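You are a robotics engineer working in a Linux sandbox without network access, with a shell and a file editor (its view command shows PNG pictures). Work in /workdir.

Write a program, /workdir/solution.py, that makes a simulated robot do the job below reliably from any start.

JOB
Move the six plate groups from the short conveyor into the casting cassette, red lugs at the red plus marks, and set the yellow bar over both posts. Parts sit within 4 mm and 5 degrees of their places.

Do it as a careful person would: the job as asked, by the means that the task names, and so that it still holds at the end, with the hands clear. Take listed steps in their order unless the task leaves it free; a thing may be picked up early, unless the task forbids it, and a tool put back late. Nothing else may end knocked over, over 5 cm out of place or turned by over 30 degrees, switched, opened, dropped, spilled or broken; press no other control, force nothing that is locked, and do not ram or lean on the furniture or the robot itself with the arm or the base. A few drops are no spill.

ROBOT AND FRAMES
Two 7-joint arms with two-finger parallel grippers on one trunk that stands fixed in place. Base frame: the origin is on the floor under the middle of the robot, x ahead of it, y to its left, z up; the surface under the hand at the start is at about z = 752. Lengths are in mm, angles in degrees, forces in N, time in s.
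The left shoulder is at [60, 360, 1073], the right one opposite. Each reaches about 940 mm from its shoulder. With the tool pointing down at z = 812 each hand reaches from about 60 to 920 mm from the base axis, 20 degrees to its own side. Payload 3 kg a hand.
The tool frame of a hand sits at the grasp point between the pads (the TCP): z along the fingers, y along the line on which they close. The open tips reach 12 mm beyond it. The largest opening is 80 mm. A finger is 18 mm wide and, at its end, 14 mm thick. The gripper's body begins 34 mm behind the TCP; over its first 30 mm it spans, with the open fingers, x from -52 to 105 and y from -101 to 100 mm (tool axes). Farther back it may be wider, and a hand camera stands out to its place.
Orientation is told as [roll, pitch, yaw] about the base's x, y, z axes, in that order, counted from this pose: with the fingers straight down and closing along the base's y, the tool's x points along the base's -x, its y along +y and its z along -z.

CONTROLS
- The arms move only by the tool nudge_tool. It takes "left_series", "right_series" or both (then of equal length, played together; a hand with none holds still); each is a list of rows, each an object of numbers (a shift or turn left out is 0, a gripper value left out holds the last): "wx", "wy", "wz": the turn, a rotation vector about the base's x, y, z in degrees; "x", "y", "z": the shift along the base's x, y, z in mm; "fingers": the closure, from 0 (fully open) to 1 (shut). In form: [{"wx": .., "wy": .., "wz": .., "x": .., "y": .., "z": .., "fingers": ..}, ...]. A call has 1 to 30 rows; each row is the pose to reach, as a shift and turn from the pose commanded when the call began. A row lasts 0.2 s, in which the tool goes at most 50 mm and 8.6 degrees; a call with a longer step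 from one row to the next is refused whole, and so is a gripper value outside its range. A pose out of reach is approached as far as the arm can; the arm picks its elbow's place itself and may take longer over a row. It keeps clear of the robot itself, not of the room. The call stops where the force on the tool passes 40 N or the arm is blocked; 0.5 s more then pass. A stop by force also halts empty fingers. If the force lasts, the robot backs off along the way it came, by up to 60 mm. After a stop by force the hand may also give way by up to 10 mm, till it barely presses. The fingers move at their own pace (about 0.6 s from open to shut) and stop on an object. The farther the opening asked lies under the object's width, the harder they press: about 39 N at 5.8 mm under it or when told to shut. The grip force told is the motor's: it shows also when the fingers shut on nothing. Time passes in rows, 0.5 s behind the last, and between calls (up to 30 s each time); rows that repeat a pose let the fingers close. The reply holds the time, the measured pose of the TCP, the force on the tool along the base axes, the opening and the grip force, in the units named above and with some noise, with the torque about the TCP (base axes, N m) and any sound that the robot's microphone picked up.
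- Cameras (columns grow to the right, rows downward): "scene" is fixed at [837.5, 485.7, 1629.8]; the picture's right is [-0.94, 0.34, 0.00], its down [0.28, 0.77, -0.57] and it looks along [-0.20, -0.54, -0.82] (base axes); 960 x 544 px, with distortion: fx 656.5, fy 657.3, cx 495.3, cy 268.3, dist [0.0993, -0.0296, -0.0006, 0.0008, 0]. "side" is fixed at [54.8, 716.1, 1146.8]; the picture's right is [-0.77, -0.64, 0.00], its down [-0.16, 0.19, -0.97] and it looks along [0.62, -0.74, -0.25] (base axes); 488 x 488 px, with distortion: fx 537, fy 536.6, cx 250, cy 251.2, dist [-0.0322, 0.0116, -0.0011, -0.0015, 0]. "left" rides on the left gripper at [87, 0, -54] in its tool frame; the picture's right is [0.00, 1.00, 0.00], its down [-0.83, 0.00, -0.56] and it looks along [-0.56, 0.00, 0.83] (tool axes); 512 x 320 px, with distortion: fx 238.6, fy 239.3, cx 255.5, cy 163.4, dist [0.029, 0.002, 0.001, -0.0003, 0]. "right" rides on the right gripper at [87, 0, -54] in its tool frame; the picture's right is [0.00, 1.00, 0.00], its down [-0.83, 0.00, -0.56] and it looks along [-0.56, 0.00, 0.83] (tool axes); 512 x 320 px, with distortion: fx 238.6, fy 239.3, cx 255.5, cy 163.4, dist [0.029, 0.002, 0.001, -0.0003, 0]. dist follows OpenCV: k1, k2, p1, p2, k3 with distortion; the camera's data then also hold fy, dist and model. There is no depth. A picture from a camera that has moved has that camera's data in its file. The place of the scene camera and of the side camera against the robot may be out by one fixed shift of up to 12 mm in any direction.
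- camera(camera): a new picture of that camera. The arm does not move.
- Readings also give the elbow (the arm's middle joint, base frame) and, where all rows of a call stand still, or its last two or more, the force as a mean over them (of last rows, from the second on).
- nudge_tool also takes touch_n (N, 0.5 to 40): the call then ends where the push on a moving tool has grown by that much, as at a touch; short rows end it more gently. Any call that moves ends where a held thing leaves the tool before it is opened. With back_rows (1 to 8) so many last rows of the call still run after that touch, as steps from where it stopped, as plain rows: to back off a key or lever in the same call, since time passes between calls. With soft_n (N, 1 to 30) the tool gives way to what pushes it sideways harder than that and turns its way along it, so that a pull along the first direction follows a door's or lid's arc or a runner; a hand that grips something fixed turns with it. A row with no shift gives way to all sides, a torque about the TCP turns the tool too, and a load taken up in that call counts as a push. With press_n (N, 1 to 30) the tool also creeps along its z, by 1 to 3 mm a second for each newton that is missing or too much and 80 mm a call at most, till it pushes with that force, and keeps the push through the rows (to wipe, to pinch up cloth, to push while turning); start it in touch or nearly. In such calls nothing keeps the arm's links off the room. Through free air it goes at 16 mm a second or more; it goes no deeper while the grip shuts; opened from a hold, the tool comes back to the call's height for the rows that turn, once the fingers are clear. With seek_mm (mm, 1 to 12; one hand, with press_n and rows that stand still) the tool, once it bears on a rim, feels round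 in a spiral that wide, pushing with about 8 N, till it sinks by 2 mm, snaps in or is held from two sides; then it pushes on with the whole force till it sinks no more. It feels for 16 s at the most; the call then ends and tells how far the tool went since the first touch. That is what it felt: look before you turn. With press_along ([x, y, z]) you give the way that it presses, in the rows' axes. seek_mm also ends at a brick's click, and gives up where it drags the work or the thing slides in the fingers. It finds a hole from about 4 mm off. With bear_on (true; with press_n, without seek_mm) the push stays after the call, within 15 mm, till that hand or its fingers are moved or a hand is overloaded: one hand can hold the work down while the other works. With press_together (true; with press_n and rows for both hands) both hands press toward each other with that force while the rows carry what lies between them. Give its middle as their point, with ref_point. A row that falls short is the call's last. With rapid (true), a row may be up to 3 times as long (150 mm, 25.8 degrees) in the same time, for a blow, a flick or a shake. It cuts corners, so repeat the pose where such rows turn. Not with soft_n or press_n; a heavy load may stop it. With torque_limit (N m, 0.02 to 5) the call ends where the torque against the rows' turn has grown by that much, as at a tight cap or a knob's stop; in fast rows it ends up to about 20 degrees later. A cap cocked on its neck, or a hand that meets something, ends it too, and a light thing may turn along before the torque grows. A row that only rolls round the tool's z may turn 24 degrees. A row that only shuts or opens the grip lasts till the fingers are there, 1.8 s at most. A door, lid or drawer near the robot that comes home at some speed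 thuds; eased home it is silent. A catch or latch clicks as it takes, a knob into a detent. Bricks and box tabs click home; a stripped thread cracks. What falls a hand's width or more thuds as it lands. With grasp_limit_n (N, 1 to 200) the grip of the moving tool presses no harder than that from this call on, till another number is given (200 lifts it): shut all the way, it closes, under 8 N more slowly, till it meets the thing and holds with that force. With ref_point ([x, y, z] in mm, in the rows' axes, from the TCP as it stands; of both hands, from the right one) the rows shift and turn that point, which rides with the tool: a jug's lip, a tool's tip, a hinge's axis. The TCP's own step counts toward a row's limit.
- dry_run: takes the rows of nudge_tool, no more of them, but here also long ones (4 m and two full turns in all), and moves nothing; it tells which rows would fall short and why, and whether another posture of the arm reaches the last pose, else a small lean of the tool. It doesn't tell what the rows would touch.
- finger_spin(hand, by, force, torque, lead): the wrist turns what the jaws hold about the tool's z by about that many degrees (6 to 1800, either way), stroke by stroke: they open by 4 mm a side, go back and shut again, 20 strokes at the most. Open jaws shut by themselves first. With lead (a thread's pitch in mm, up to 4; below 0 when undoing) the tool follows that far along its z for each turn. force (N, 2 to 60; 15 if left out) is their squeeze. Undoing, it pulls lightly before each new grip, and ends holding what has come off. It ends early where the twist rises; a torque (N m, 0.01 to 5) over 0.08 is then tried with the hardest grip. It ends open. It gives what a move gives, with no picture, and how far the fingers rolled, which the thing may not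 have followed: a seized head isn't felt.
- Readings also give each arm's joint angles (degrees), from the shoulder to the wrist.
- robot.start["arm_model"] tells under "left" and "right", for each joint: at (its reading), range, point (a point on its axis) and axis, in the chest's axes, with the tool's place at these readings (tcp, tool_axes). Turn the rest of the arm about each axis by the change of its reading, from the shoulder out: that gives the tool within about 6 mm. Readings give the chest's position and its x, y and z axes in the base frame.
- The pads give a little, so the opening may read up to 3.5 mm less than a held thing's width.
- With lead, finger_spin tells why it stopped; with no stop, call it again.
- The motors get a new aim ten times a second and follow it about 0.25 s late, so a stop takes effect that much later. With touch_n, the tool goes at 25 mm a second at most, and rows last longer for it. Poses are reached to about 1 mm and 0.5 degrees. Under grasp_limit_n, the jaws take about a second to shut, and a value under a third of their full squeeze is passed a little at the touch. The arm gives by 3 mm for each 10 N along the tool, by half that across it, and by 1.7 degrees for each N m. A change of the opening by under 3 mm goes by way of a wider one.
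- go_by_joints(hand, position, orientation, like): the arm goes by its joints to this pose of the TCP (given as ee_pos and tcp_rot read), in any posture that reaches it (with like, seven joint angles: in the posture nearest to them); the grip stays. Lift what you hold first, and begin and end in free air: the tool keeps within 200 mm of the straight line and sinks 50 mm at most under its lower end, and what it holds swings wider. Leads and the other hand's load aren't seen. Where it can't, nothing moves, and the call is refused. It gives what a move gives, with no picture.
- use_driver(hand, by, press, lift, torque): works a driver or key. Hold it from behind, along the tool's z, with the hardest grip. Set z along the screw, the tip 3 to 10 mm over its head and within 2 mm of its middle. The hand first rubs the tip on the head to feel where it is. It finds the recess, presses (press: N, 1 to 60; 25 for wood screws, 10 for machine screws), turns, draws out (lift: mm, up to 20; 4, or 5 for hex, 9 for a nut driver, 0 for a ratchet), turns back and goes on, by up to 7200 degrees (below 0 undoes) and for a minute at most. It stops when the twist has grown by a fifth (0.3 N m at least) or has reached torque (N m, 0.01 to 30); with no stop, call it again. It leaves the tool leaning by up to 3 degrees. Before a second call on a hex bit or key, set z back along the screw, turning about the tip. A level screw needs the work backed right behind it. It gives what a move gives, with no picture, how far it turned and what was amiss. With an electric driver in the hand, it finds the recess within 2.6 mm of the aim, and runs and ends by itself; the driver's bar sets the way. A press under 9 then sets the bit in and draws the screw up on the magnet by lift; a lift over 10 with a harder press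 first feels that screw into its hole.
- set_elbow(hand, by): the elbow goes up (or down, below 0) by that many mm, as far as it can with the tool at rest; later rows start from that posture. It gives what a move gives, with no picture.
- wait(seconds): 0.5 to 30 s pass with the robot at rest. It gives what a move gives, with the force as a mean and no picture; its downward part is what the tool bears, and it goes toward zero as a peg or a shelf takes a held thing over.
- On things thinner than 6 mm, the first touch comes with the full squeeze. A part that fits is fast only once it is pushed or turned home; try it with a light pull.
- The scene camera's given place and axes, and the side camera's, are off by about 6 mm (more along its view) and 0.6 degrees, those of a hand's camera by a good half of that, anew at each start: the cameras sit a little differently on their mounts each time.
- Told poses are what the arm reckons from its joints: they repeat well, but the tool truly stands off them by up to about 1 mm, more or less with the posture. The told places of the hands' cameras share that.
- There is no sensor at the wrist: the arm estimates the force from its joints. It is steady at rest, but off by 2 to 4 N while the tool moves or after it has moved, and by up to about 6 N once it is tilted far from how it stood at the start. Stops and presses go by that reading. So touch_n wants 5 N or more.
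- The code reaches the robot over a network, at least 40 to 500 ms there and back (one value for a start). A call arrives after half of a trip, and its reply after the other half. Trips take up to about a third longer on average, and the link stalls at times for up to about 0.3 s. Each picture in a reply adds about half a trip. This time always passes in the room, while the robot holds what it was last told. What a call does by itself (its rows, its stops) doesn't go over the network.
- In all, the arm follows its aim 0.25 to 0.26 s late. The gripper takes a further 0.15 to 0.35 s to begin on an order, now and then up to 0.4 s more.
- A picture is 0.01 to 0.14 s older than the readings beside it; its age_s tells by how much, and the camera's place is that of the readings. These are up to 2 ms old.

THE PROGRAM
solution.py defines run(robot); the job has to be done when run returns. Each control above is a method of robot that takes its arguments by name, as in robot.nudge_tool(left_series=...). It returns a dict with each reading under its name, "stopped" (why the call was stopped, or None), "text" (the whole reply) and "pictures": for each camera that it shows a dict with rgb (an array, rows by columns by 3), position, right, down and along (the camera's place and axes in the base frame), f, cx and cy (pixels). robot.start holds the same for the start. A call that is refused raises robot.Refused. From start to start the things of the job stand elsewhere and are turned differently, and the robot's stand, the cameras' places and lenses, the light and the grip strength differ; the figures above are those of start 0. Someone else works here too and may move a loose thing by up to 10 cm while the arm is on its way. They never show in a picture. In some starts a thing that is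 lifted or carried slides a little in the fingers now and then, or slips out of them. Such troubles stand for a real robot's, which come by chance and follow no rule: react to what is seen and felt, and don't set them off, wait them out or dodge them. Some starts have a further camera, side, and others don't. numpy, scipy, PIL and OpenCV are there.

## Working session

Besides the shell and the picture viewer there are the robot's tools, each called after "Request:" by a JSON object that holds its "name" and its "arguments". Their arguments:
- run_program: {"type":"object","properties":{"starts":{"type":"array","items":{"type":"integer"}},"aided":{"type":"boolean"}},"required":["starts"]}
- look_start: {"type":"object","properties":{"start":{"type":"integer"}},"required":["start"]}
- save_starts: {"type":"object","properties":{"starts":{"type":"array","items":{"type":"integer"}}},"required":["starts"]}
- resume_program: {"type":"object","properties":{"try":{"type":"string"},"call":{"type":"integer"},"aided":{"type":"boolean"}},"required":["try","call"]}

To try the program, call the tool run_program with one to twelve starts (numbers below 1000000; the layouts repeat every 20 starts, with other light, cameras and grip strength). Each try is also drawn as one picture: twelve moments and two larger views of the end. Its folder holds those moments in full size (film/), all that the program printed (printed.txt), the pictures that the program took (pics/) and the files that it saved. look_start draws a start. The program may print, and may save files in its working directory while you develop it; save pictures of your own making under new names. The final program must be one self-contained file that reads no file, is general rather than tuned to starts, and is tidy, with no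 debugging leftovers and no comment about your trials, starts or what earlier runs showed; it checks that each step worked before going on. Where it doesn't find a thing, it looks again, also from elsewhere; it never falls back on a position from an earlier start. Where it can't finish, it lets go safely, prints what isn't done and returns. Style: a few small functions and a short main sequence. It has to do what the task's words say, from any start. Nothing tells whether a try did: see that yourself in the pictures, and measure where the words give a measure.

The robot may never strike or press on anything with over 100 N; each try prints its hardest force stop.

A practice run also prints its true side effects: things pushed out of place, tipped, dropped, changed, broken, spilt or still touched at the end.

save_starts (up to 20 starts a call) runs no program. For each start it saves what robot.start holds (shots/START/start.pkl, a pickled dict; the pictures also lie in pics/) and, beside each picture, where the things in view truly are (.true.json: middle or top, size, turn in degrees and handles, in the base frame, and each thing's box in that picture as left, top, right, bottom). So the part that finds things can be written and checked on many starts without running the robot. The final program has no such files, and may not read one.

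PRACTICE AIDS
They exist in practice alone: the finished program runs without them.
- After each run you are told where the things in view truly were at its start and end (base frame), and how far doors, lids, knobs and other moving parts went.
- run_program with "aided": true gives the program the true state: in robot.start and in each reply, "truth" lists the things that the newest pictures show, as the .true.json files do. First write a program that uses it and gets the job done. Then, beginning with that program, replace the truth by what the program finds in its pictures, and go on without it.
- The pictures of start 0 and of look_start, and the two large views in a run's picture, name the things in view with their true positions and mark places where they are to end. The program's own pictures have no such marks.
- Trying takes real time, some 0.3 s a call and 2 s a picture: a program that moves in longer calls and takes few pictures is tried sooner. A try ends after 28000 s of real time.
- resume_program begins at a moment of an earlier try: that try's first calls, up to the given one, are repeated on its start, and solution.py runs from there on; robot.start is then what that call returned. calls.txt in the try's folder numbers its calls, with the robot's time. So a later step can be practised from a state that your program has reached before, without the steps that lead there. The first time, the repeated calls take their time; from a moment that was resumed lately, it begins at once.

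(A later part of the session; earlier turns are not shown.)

View /workdir/dbg/m.png

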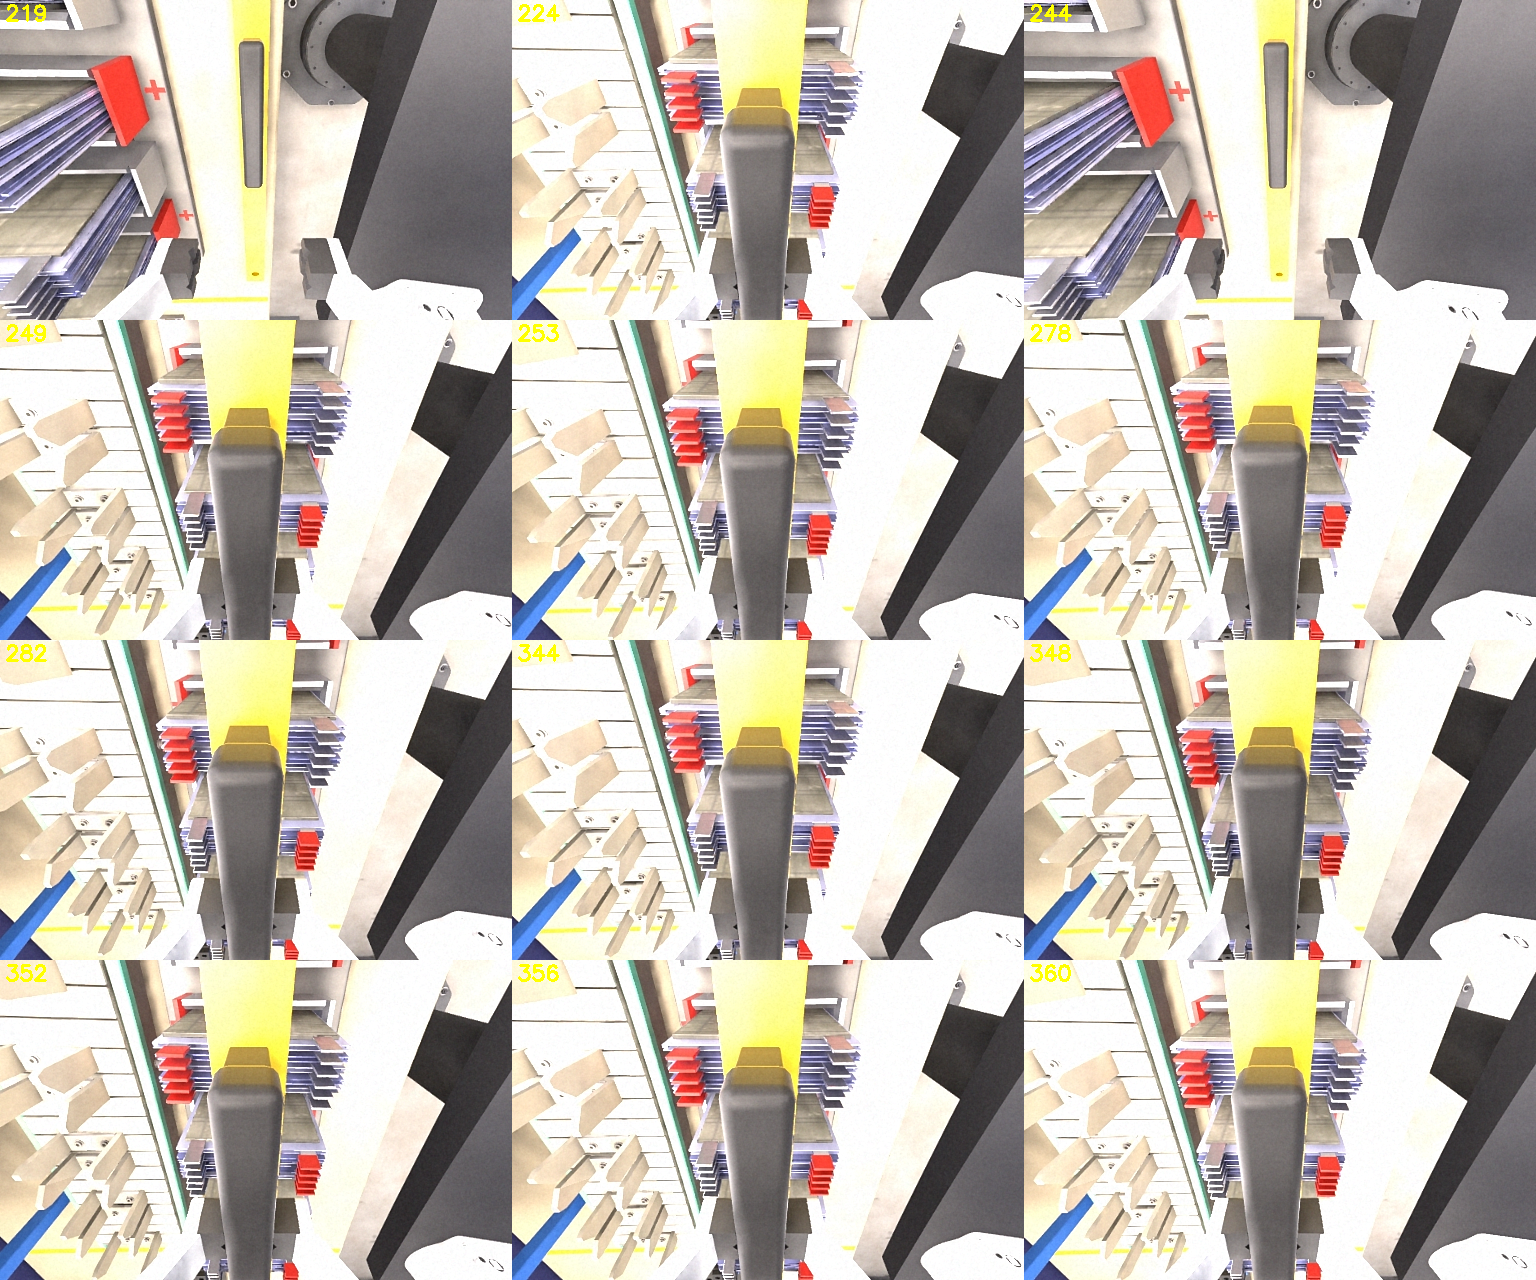

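```bash
cd /workdir; python - <<'E'
import cv2,numpy as np,json,glob,os
ims=[]
for n in '011_right 044_right 062_right 066_right 074_right 080_right 085_right 151_right 169_right 171_right 176_right 181_right'.split():
    p=f'runs/020_start49/pics/{n}'; im=cv2.imread(p+'.png')
    cv2.putText(im,n,(5,20),0,.7,(0,0,255),2); ims.append(im)
cv2.imwrite('dbg/m.png',np.vstack([np.hstack(ims[i:i+3]) for i in range(0,12,3)]))
for d in sorted(glob.glob('runs/0[12]*')):
    if d[5:8] not in('012','013','015','018','019','020'): continue
    o=d[5:]
    for h in 'left','right':
        F=[cv2.imread(f) for f in sorted(glob.glob(f'{d}/pics/*_{h}.png'))[1:]]
        m=[f.mean() for f in F]; s=[(f.min(2)>250).mean() for f in F]
        o+=f'  {h} mean {min(m):.0f}-{max(m):.0f} sat {max(s):.2f}'
    print(o)
E
```

```text
012_start11  left mean 121-182 sat 0.08  right mean 97-169 sat 0.05
012_start13  left mean 85-152 sat 0.04  right mean 91-141 sat 0.03
012_start14  left mean 86-117 sat 0.00  right mean 87-144 sat 0.03
012_start15  left mean 98-144 sat 0.03  right mean 81-142 sat 0.02
012_start16  left mean 91-163 sat 0.01  right mean 106-164 sat 0.03
012_start17  left mean 77-129 sat 0.00  right mean 85-142 sat 0.03
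012_start18  left mean 84-148 sat 0.01  right mean 92-147 sat 0.02
012_start5  left mean 95-159 sat 0.03  right mean 88-144 sat 0.00
013_start19  left mean 104-164 sat 0.03  right mean 85-155 sat 0.03
013_start21  left mean 101-145 sat 0.02  right mean 99-166 sat 0.05
013_start23  left mean 98-148 sat 0.03  right mean 87-144 sat 0.03
013_start26  left mean 99-165 sat 0.03  right mean 103-156 sat 0.03
013_start27  left mean 83-139 sat 0.01  right mean 81-147 sat 0.02
013_start28  left mean 84-139 sat 0.01  right mean 84-134 sat 0.02
015_start0  left mean 77-135 sat 0.02  right mean 87-135 sat 0.02
015_start1  left mean 98-144 sat 0.01  right mean 106-160 sat 0.03
015_start12  left mean 103-129 sat 0.01  right mean 100-149 sat 0.02
018_start10  left mean 101-169 sat 0.07  right mean 99-146 sat 0.02
018_start12  left mean 105-136 sat 0.01  right mean 82-154 sat 0.05
018_start2  left mean 89-135 sat 0.01  right mean 76-134 sat 0.03
018_start3  left mean 91-142 sat 0.01  right mean 87-156 sat 0.04
019_start10  left mean 103-171 sat 0.07  right mean 100-145 sat 0.02
019_start12  left mean 94-138 sat 0.01  right mean 82-149 sat 0.04
019_start4  left mean 105-146 sat 0.01  right mean 83-150 sat 0.02
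020_start40  left mean 71-128 sat 0.00  right mean 92-154 sat 0.03
020_start41  left mean 105-163 sat 0.03  right mean 89-155 sat 0.05
020_start42  left mean 104-165 sat 0.05  right mean 100-165 sat 0.05
020_start43  left mean 83-121 sat 0.00  right mean 77-143 sat 0.03
020_start44  left mean 104-150 sat 0.05  right mean 97-162 sat 0.07
020_start45  left mean 102-147 sat 0.01  right mean 101-164 sat 0.03
020_start46  left mean 94-160 sat 0.05  right mean 100-152 sat 0.04
020_start47  left mean 72-130 sat 0.00  right mean 77-129 sat 0.00
020_start48  left mean 98-149 sat 0.02  right mean 83-149 sat 0.04
020_start49  left mean 95-139 sat 0.03  right mean 159-220 sat 0.46
```

View /workdir/dbg/m.png

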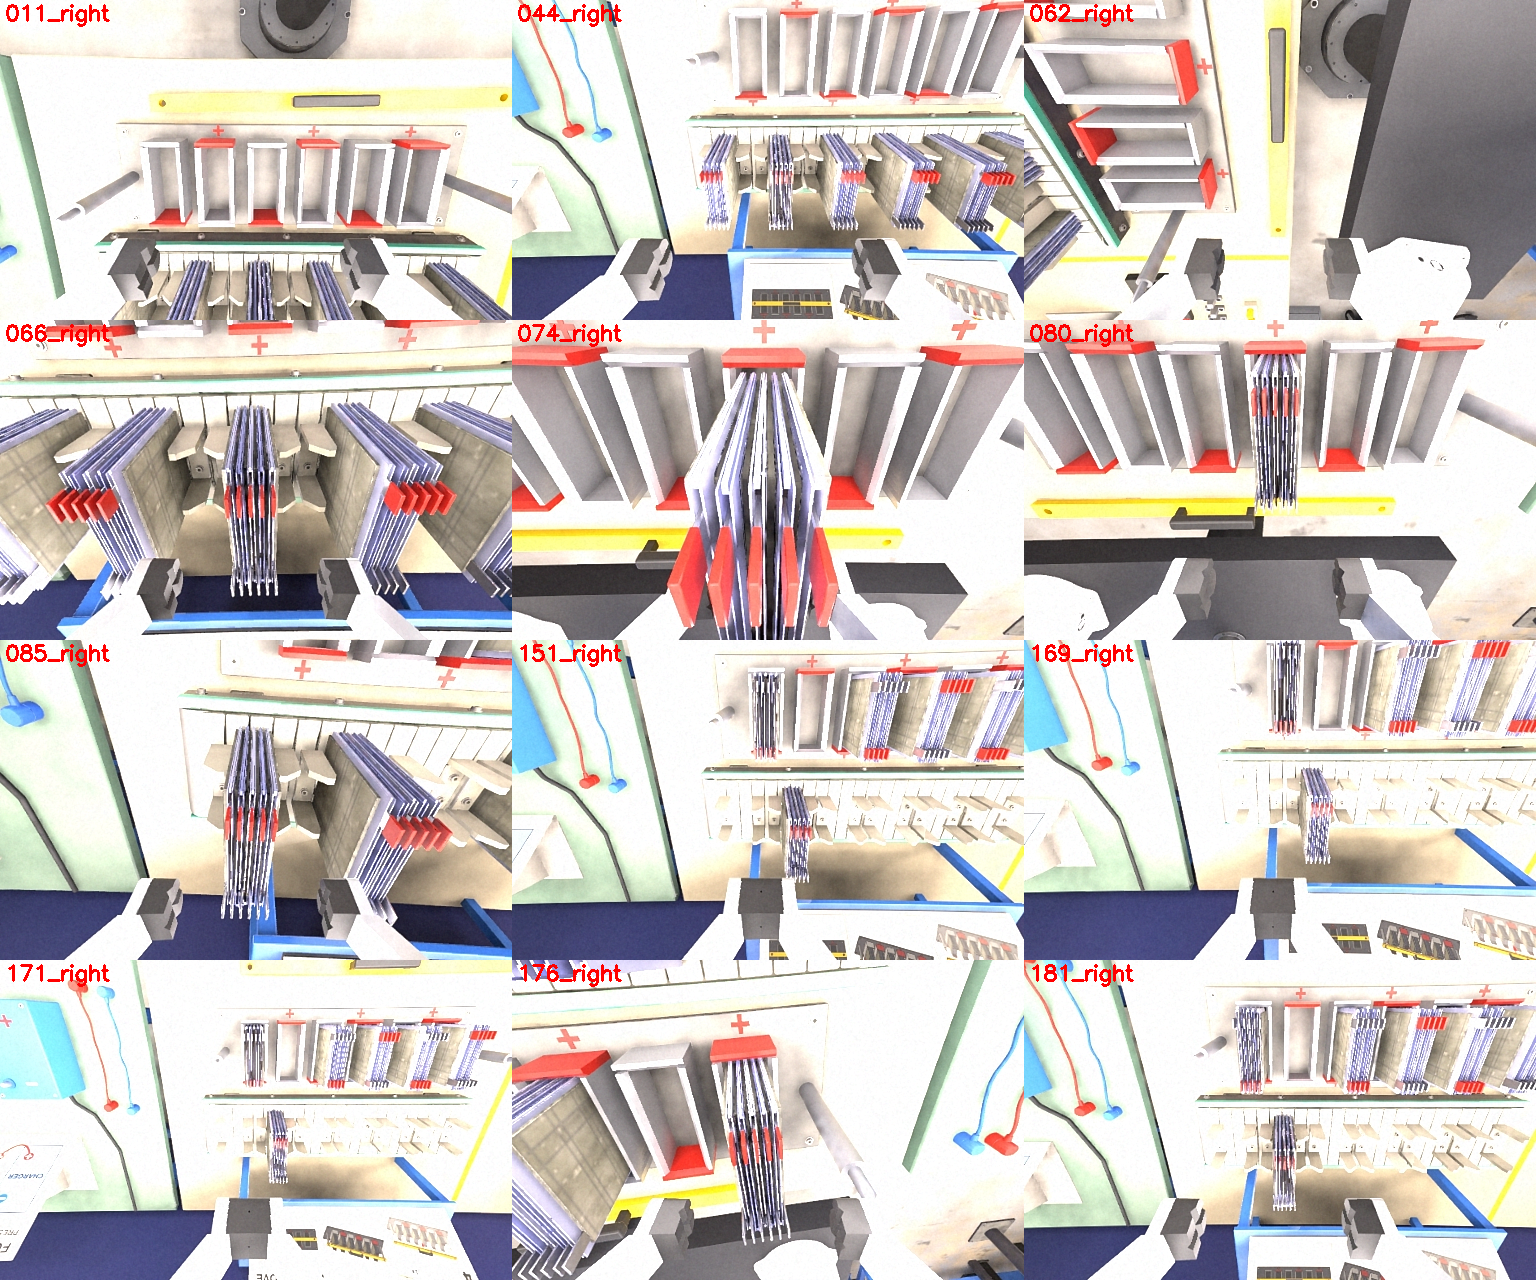

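```bash
cd /workdir && diff dev/main.py solution.py && sed -n 1,400p dev/main.py
```

```text
"""Load six plate groups into the casting cassette and set the hold-down bar over its posts.

Poses are 4 x 4 matrices in mm. The cassette's frame lies in the middle of its base plate's top, y along the
row of pockets. A group's frame lies in the middle of its foot, red lugs toward -x. The bar's frame lies in
the middle of its underside, x along it. A hand's frame lies at the TCP, z up, the camera toward -x.
"""
from collections import namedtuple
from itertools import product

import cv2
import numpy as np
from numpy.linalg import inv, norm
from scipy import ndimage
from scipy.optimize import least_squares, linear_sum_assignment
from scipy.spatial.transform import Rotation

X, Y, Z, ROLL, PITCH, YAW = range(6)

TABLE_Z = 740
PLATE_Z = 752  # top of the cassette's base plate; the heights below count from it
POCKET_Y = 80 * (np.arange(6) - 2.5)
MARK_X, FIN_X, POST_Y = 81.3, 154, 270
BELT_TOP, WALL_TOP, FIN_TOP, POST_SHOULDER, POST_TOP = 46, 50, 110, 136, 162
GROUP_SIZE = np.array([118, 38, 151])
LUG_MIDDLE = np.array([-43, 0, 143])
GRIP_HEIGHT, GRIP_HEIGHT_AT_POST = 122, 128  # TCP over a group's foot; the palm has to stay above a post
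HANDLE_HEIGHT, HANDLE_WIDTH = 44, 18
PALM_HALF_LENGTH, PALM_HEIGHT = 101, 34
BAR_WAIT_X = -169  # here the palm passes beside the loaded cassette
CLEARANCE = 7  # under and around a carried group
TRAVEL_Z = PLATE_Z + 250

# A thing as the cameras see it: boxes (low and high corner) that either have its colour or hide it, and the
# number of waves by which glare may vary that colour along its length.
Model = namedtuple("Model", "colour pivot shown hiding glare", defaults=[0])
LUGS = Model("red", LUG_MIDDLE, [[(-50, y - 1.15, 136.3), (-35.6, y + 1.15, 150.1)] for y in range(-14, 15, 7)], [])
SEPARATORS = Model("blue", LUG_MIDDLE, [[(-59, -17, 0), (59, 17, 131)]], LUGS.shown)
BAR = Model("yellow", (0, 0, 6), [[(-290.5, -14, 0), (290.5, 14, 12)]],
            [[(x - 4, -4, 11.9), (x + 4, 4, 12)] for x in (-POST_Y, POST_Y)]
            + [[(x - 6, -7, 12), (x + 6, 7, 40)] for x in (-56, 56)] + [[(-62, -9, 40), (62, 9, 52)]], glare=4)


class Trouble(Exception):
    """A step did not work out."""


def require(condition, complaint):
    if not condition:
        raise Trouble(complaint)


# ---------------------------------------------------------------- geometry

def frame(x=0, y=0, z=0, roll=0, pitch=0, yaw=0):
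    pose = np.eye(4)
    pose[:3, :3] = Rotation.from_euler("xyz", [roll, pitch, yaw], degrees=True).as_matrix()
    pose[:3, 3] = x, y, z
    return pose


def numbers(pose):
    return np.r_[pose[:3, 3], Rotation.from_matrix(pose[:3, :3]).as_euler("xyz", degrees=True)]


def apply(pose, points):
    return np.asarray(points, float) @ pose[:3, :3].T + pose[:3, 3]


def about(point, *move, **named):
    return frame(*point) @ frame(*move, **named) @ frame(*np.negative(point))


def at_height(pose, z):
    return frame(z=z - pose[Z, 3]) @ pose


def alike(pose, other, mm, degrees, point=(0, 0, 0)):
    change = inv(pose) @ other
    return norm(apply(change, point) - point) < mm and norm(numbers(change)[3:]) < degrees


def levelled(pose, point, degrees):
    """The pose set upright about the point if it leans by less than that, else as it is."""
    roll, pitch, yaw = numbers(pose)[3:]
    if np.hypot(roll, pitch) > degrees:
        return pose
    return frame(*apply(pose, point), yaw=yaw) @ frame(*np.negative(point))


def plane(half_x, half_y, step):
    x, y = np.meshgrid(np.arange(-half_x, half_x + 0.1, step), np.arange(-half_y, half_y + 0.1, step), indexing="ij")
    return np.stack([x, y, 0 * x], -1)


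# ---------------------------------------------------------------- pictures

class View:
    """A hand camera's picture. The rows from the fingertips on, if these are given, count as hidden."""

    def __init__(self, picture, mount, fingertips=None):
        self.told = np.eye(4)
        self.told[:3] = np.transpose([picture[key] for key in ("right", "down", "along", "position")])
        self.pose = self.told @ mount
        self.focal = np.array([picture["f"], picture.get("fy", picture["f"])])
        self.centre = np.array([picture["cx"], picture["cy"]])
        self.dist = np.array(picture.get("dist", np.zeros(5)), float)
        rows = None if fingertips is None else int(self.pixels(fingertips)[1])
        r, g, b = np.moveaxis(picture["rgb"][:rows].astype(np.float32), 2, 0)
        light = (r + g + b) / 3 + 20
        self.chroma = {"red": r - g, "yellow": g - b, "blue": b - g}
        self.hue = {"red": (r - np.maximum(g, b)) / light, "yellow": (np.minimum(r, g) - b) / light,
                    "blue": (b - np.maximum(r, g)) / light}
        lens = np.vstack([np.c_[np.diag(self.focal), self.centre], [0, 0, 1]])
        grid = np.indices(r.shape, float)[::-1].reshape(2, -1).T
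        self.rays = np.float32(np.c_[cv2.undistortPoints(grid[:, None], lens, self.dist)[:, 0], np.ones(r.size)])

    def pixels(self, points):
        seen = apply(inv(self.pose), points)
        x, y = np.moveaxis(np.clip(seen[..., :2] / np.maximum(seen[..., 2:], 1), -2, 2), -1, 0)
        k1, k2, p1, p2, k3 = self.dist
        r = x * x + y * y
        gain = 1 + r * (k1 + r * (k2 + r * k3)) + 2 * (p1 * y + p2 * x)
        return np.stack([x * gain + p2 * r, y * gain + p1 * r], -1) * self.focal + self.centre

    def sample(self, colour, points, blur=0):
        """How pure that colour is where the points show; NaN where they don't."""
        where = np.moveaxis(self.pixels(points), -1, 0)[::-1]
        return ndimage.map_coordinates(ndimage.gaussian_filter(self.hue[colour], blur), where, order=1, cval=np.nan)


def agreed(views, colour, points, blur=0):
    """The least of that colour that any view shows at the points; 0 where fewer than two show them."""
    samples = np.array([view.sample(colour, points, blur) for view in views])
    return np.where(np.isfinite(samples).sum(0) > 1, np.fmin.reduce(samples), 0)


def box_faces(view, pose, boxes, rays, blur):
    """How much of each ray's blurred pixel the boxes' visible faces cover, indexed [face axis, box, ray]."""
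    camera = np.float32(inv(pose) @ view.pose)
    rays = camera[:3, :3] @ rays.T * np.float32(0.85 * view.focal[0] / blur)
    corners = np.float32(boxes) - camera[:3, 3]
    faces = np.clip(0, corners[:, 0], corners[:, 1])

    def between_edges(axis, across):
        face, edges = faces[:, axis, None, None], corners[:, :, across, None]
        sides = np.tanh((rays[across] * face - rays[axis] * edges) * (np.sign(face) / np.hypot(face, edges + 1e-3)))
        return np.maximum(sides[:, 0] - sides[:, 1], 0) / 2

    return np.array([between_edges(axis, axis - 1) * between_edges(axis, axis - 2) for axis in range(3)])


def render(view, pose, model, rays, blur):
    """The share of the model's coloured faces in each ray's pixel, indexed [face axis, ray]."""
    faces = box_faces(view, pose, model.shown + model.hiding, rays, blur)
    picture = np.zeros_like(faces[:, 0])
    for box in np.argsort(-norm(apply(pose, np.mean(model.shown, 1)) - view.pose[:3, 3], axis=1)):
        picture = picture * (1 - faces[:, box].sum(0)) + faces[:, box]
    return picture * np.prod(1 - faces[:, len(model.shown):].sum(0), 0)


def comparison(view, pose, model, scale):
    """A function that tells how the model at a pose near this one differs from the view, blurred by scale mm."""
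    low, high = np.min(model.shown, (0, 1)), np.max(model.shown, (0, 1))
    margin = (2 * scale + 4) * np.array([1, 0.3 if model is SEPARATORS else 1, 1])  # neighbours are blue as well
    near = np.flatnonzero(box_faces(view, pose, [[low - margin, high + margin]], view.rays, 0.5).sum((0, 1)) > 0.5)
    if len(near) < 100:
        return None
    near = np.random.default_rng(0).permutation(near)[:1500 if scale else 6000]
    rays = view.rays[near]
    blur = scale * view.focal[0] / norm(apply(pose, (low + high) / 2) - view.pose[:3, 3])
    seen = ndimage.gaussian_filter(view.chroma[model.colour], blur).ravel()[near]
    by_faces = scale < 1 or model is SEPARATORS
    trust = 1 - 0.8 * (scale < 1) * render(view, pose, model, rays, 1.5)[Y]  # flanks are shaded unevenly
    seen = (seen - seen.mean()) / (seen.std() + 1e-3) * trust
    along = rays @ (inv(view.pose) @ pose)[:3, X] / norm(rays, axis=1)
    glare = np.cos(np.outer(np.arange(model.glare) + 1, np.pi * (along - along.min()) / np.ptp(along)))

    def misfit(moved):
        faces = render(view, moved, model, rays, np.hypot(blur, 1))
        whole = faces.sum(0)
        shades = np.transpose(np.vstack([faces if by_faces else whole, glare * whole, np.ones(len(rays))]) * trust)
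        return seen - shades @ np.linalg.lstsq(shades, seen, rcond=1e-3)[0]

    return misfit


def fit(views, model, pose, free, scales=(5, 2, 0.7, 0)):
    """Move the model along its free axes, coarse to fine, till it looks like the views: (pose, match up to 1)."""
    axes = np.eye(6)[list(free)]
    for scale in scales:
        misfits = [misfit for view in views if (misfit := comparison(view, pose, model, scale))]
        if not misfits:
            return pose, 0

        def moved(step):
            return pose @ about(model.pivot, *step @ axes)

        def errors(step):
            return np.concatenate([misfit(moved(step)) for misfit in misfits])

        step = np.zeros(len(axes))
        stiffness = 0.01 + 0.1 * scale * (np.array(free) >= ROLL)
        for _ in range(8):
            error = errors(step)
            slopes = np.array([errors(step + 0.1 * unit) - error for unit in np.eye(len(axes))]) / 0.1
            weighted = slopes / (1 + 4 * error ** 2)
            change = np.linalg.solve(weighted @ slopes.T + np.diag(stiffness), -weighted @ error - stiffness * step)
            step += change / max(1, abs(change).max() / (scale + 2))
            if abs(change).max() < 0.03 + scale / 20:
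                break
        pose, match = moved(step), 1 - np.mean(errors(step) ** 2)
    return pose, match


def best_fit(fits):
    return max(fits, key=lambda pose_and_match: pose_and_match[1])


def best_match(picture, spots, shape, yaws):
    """Slide and turn shape(x, y), a pattern of weights, over a picture sampled at the spots: (score, spot, yaw)."""
    grid = plane(320, 320, norm(spots[0, 1] - spots[0, 0]))
    found = []
    for yaw in yaws:
        weights = shape(*np.moveaxis(apply(frame(yaw=-yaw), grid)[..., :2], 2, 0))
        score = cv2.filter2D(np.float32(picture), -1, weights / weights.clip(0).sum(), borderType=cv2.BORDER_CONSTANT)
        found.append((score.max(), tuple(spots.reshape(-1, 3)[score.argmax()]), yaw))
    return max(found)


# ---------------------------------------------------------------- finding things

def find_cassette(views):
    """The rough pose of the cassette by its red end walls, and at which end of each pocket (+-1) they are."""
    spots = plane(360, 600, 4) + (520, 0, PLATE_Z + WALL_TOP)
    red = agreed(views, "red", spots).clip(0, 0.7)

    def by_turns(first):
        def walls(x, y):
            pocket = abs(y[..., None] - POCKET_Y) < 27
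            return (abs(abs(x) - 64) < 5) * np.sign(x) * (pocket @ ends)
        ends = first * (-1) ** np.arange(6)
        return *best_match(red, spots, walls, range(-30, 31, 2)), tuple(ends)

    score, (x, y, _), yaw, red_ends = max(by_turns(1), by_turns(-1))
    require(score > 0.25, "the cassette is not to be seen")
    return frame(x, y, PLATE_Z, yaw=yaw), red_ends


def find_mark(view, mark):
    """The pixel of the red plus that lies within 28 mm of that pose, if all of it shows."""
    x, y, _ = abs(plane(12, 12, 0.5)).T
    cross = ndimage.gaussian_filter(np.float32((np.minimum(x, y) < 2.3) & (np.maximum(x, y) < 9.3)), 2)
    patch = np.nan_to_num(view.sample("red", apply(mark, plane(42, 42, 0.5))))
    contrast = cv2.matchTemplate(patch, cross, cv2.TM_CCOEFF) / (cross.var() * cross.size)
    score = cv2.matchTemplate(patch, cross, cv2.TM_CCOEFF_NORMED) * (contrast > 0.15)
    peak = np.maximum(score - score.max() + 0.1, 0)
    if score.max() < 0.85 or peak[[0, -1]].any() or peak[:, [0, -1]].any():
        return None
    return view.pixels(apply(mark, [*np.multiply(ndimage.center_of_mass(peak), 0.5) - 30, 0]))


def calibrate(views_by_hand, cassette, red_ends):
    """The exact pose of the cassette and how each camera sits on its hand, both from the plus marks."""
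    marks = [(end * MARK_X, y, 0.5) for end, y in zip(red_ends, POCKET_Y)]
    sightings = [(hand, view, mark, pixel) for hand, views in enumerate(views_by_hand) for view in views
                 for mark in marks if (pixel := find_mark(view, cassette @ frame(*mark))) is not None]
    for hand in (0, 1):
        ends = [np.sign(mark[X]) for seen_by, _, mark, _ in sightings if seen_by == hand]
        require(min(ends.count(1), ends.count(-1)) >= 2, "too few plus marks are to be seen")
    spread = np.r_[50, 50, 0.3, 10, np.tile([3, 3, 3, 0.5, 0.5, 0.5], 2)]

    def unpack(values):
        return cassette @ frame(*values[:3], yaw=values[3]), [frame(*values[4:10]), frame(*values[10:])]

    def errors(values):
        pose, mounts = unpack(values)
        for hand, view, _, _ in sightings:
            view.pose = view.told @ mounts[hand]
        misses = [view.pixels(apply(pose, mark)) - pixel for _, view, mark, pixel in sightings]
        return np.r_[np.ravel(misses), 0.3 * values / spread]

    result = least_squares(errors, 0 * spread, loss="soft_l1", f_scale=0.4)
    require(np.median(abs(result.fun)) < 0.5, "the plus marks do not agree")
    return unpack(result.x)


def sits_in(views, pocket):
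    pose, match = fit(views, LUGS, pocket, (X, Y, Z, YAW), scales=(2, 0.7, 0))
    return match > 0.63 and alike(pose, pocket, 6, 5, LUG_MIDDLE)


def lies_on_posts(views, seat):
    pose, match = fit(views, BAR, seat, range(6), scales=(2, 0))
    holes = [(-POST_Y, 0, 0), (POST_Y, 0, 0)]
    misses = abs(apply(inv(seat) @ pose, holes) - holes)
    return match > 0.6 and (misses < (5, 5, (POST_TOP - POST_SHOULDER) / 2)).all()


def measure_group(views, guess, cassette, leans=((0, 0),), headings=(0,)):
    """A group's place from its lugs, and from its separators which way it leans and faces: (pose, score or 0).

    The leans (roll, pitch) and headings are tried on top of the guess. Red things that lie lower than lugs do,
    and the pictures on the leaflet behind the conveyor, do not count.
    """
    lugs, match = fit(views, LUGS, guess, range(6), scales=(10, 5, 2, 0.7, 0))
    x, _, z = apply(inv(cassette) @ lugs, LUG_MIDDLE)
    if match < 0.7 or x > 260 or not 115 < z < 215:
        return lugs, 0
    on_belt = x > 110 and abs(z - LUG_MIDDLE[Z] - BELT_TOP) < 5
    start = levelled(lugs, LUG_MIDDLE, 180) @ about(LUG_MIDDLE, 0, 0, 0, *numbers(guess)[ROLL:YAW])
    turns = (about(LUG_MIDDLE, 0, 0, 0, *lean, yaw) for lean in (leans[:1] if on_belt else leans) for yaw in headings)
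    body, blue = best_fit(fit(views, SEPARATORS, start @ turn, (ROLL, PITCH), scales=(6, 3, 2)) for turn in turns)
    group, red = fit(views, LUGS, levelled(body, LUG_MIDDLE, 180 if on_belt else 4), (X, Y, Z, YAW))
    score = max(match, red) + blue / 2
    return group, score * (score > 1)


def find_groups(views, cassette):
    """The poses of the groups, the clearest first, starting from red spots on which the views agree."""
    heights = np.arange(108, 210, 6)[:, None] * (0, 0, 1)
    spots = apply(cassette, plane(240, 420, 4)[:, :, None] + heights + (20, 0, 0))
    red = agreed(views, "red", spots, blur=2)
    peaks = (red == ndimage.maximum_filter(red, 9)) & (red > 0.25)
    leans = (0, 0), (30, 0), (-30, 0), (0, 25), (0, -25)
    found = []
    for spot in spots[peaks]:
        guesses = (frame(*spot, yaw=yaw) @ frame(*-LUG_MIDDLE) for yaw in range(0, 180, 45))
        guess, _ = best_fit(fit(views, LUGS, guess, (X, Y, Z, YAW), scales=(10, 5, 2)) for guess in guesses)
        found.append(measure_group(views, guess, cassette, leans, headings=(0, 180)))
    groups = []
    for pose, score in sorted(found, key=lambda candidate: -candidate[1]):
        if score and not any(alike(pose, other, 25, 999, LUG_MIDDLE) for other in groups):
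            groups.append(pose)
    return groups


def find_bar(views, cassette):
    def strip(x, y):
        return (abs(x) < 290) * ((abs(y) < 14) - 0.5 * (abs(abs(y) - 26) < 7)) - (abs(x) < 55) * (abs(y) < 8)

    found = []
    for top in (0, 75, POST_SHOULDER + 20):
        spots = plane(320, 280, 4) + apply(cassette, (0, 0, top))
        _, spot, yaw = best_match(agreed(views, "yellow", spots).clip(0, 0.8), spots, strip, range(0, 180, 2))
        found.append(fit(views, BAR, frame(*spot, yaw=yaw) @ frame(z=-12), range(6), scales=(10, 5, 2, 0)))
    bar, match = best_fit(found)
    require(match > 0.6, "the bar is not to be seen")
    roll, pitch, yaw = numbers(bar)[3:]
    flat, flat_match = fit(views, BAR, frame(*bar[:2, 3], TABLE_Z, yaw=yaw), (X, Y, YAW), scales=(5, 2, 0))
    if flat_match > match - 0.03:
        return flat
    require(abs(roll) < 40, "the bar lies on its side")
    return frame(*bar[:3, 3], roll * (abs(roll) > 6), pitch * (abs(pitch) > 1.5), yaw)


# ---------------------------------------------------------------- the robot

class Arm:
    def __init__(self, robot, name):
        self.robot, self.name, self.reply = robot, name, robot.start
        self.side = 1 if name == "left" else -1
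        self.mount = np.eye(4)
        self.way_back = []  # poses that bring the held thing back over the place where it was taken

    def read(self, what):
        return self.reply[f"{self.name}_{what}"]

    @property
    def pose(self):
        return frame(*self.read("ee_pos"), *self.read("tcp_rot"))

    def holds(self, width, within=4):
        return abs(self.read("finger_gap") - width) < within and self.read("finger_force") > 5

    def wound(self, pose):
        """The pose's numbers, with the yaw counted the way that this wrist gets there."""
        values = numbers(pose)
        values[YAW] = self.side * ((self.side * values[YAW] + 232) % 360 - 232)
        return values

    def turns_to(self, pose):
        return -205 < self.side * self.wound(pose)[YAW] < 100

    def look(self, between_fingers=False):
        picture = self.robot.camera(camera=self.name)["pictures"][self.name]
        return View(picture, self.mount, None if between_fingers else apply(self.pose, (-14, 0, -12)))

    def send(self, rows, **limits):
        try:
            self.reply = self.robot.nudge_tool(**{f"{self.name}_series": rows}, **limits)
        except self.robot.Refused as refusal:
            raise Trouble(f"a move was refused: {refusal}")
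        return not self.reply["stopped"]

    def fingers(self, gap, force=200):
        self.send([{"fingers": 1 - min(gap, 80) / 80}] * 4, grasp_limit_n=force)
        if gap:
            self.way_back = []

    def follow(self, goals, step, **limits):
```

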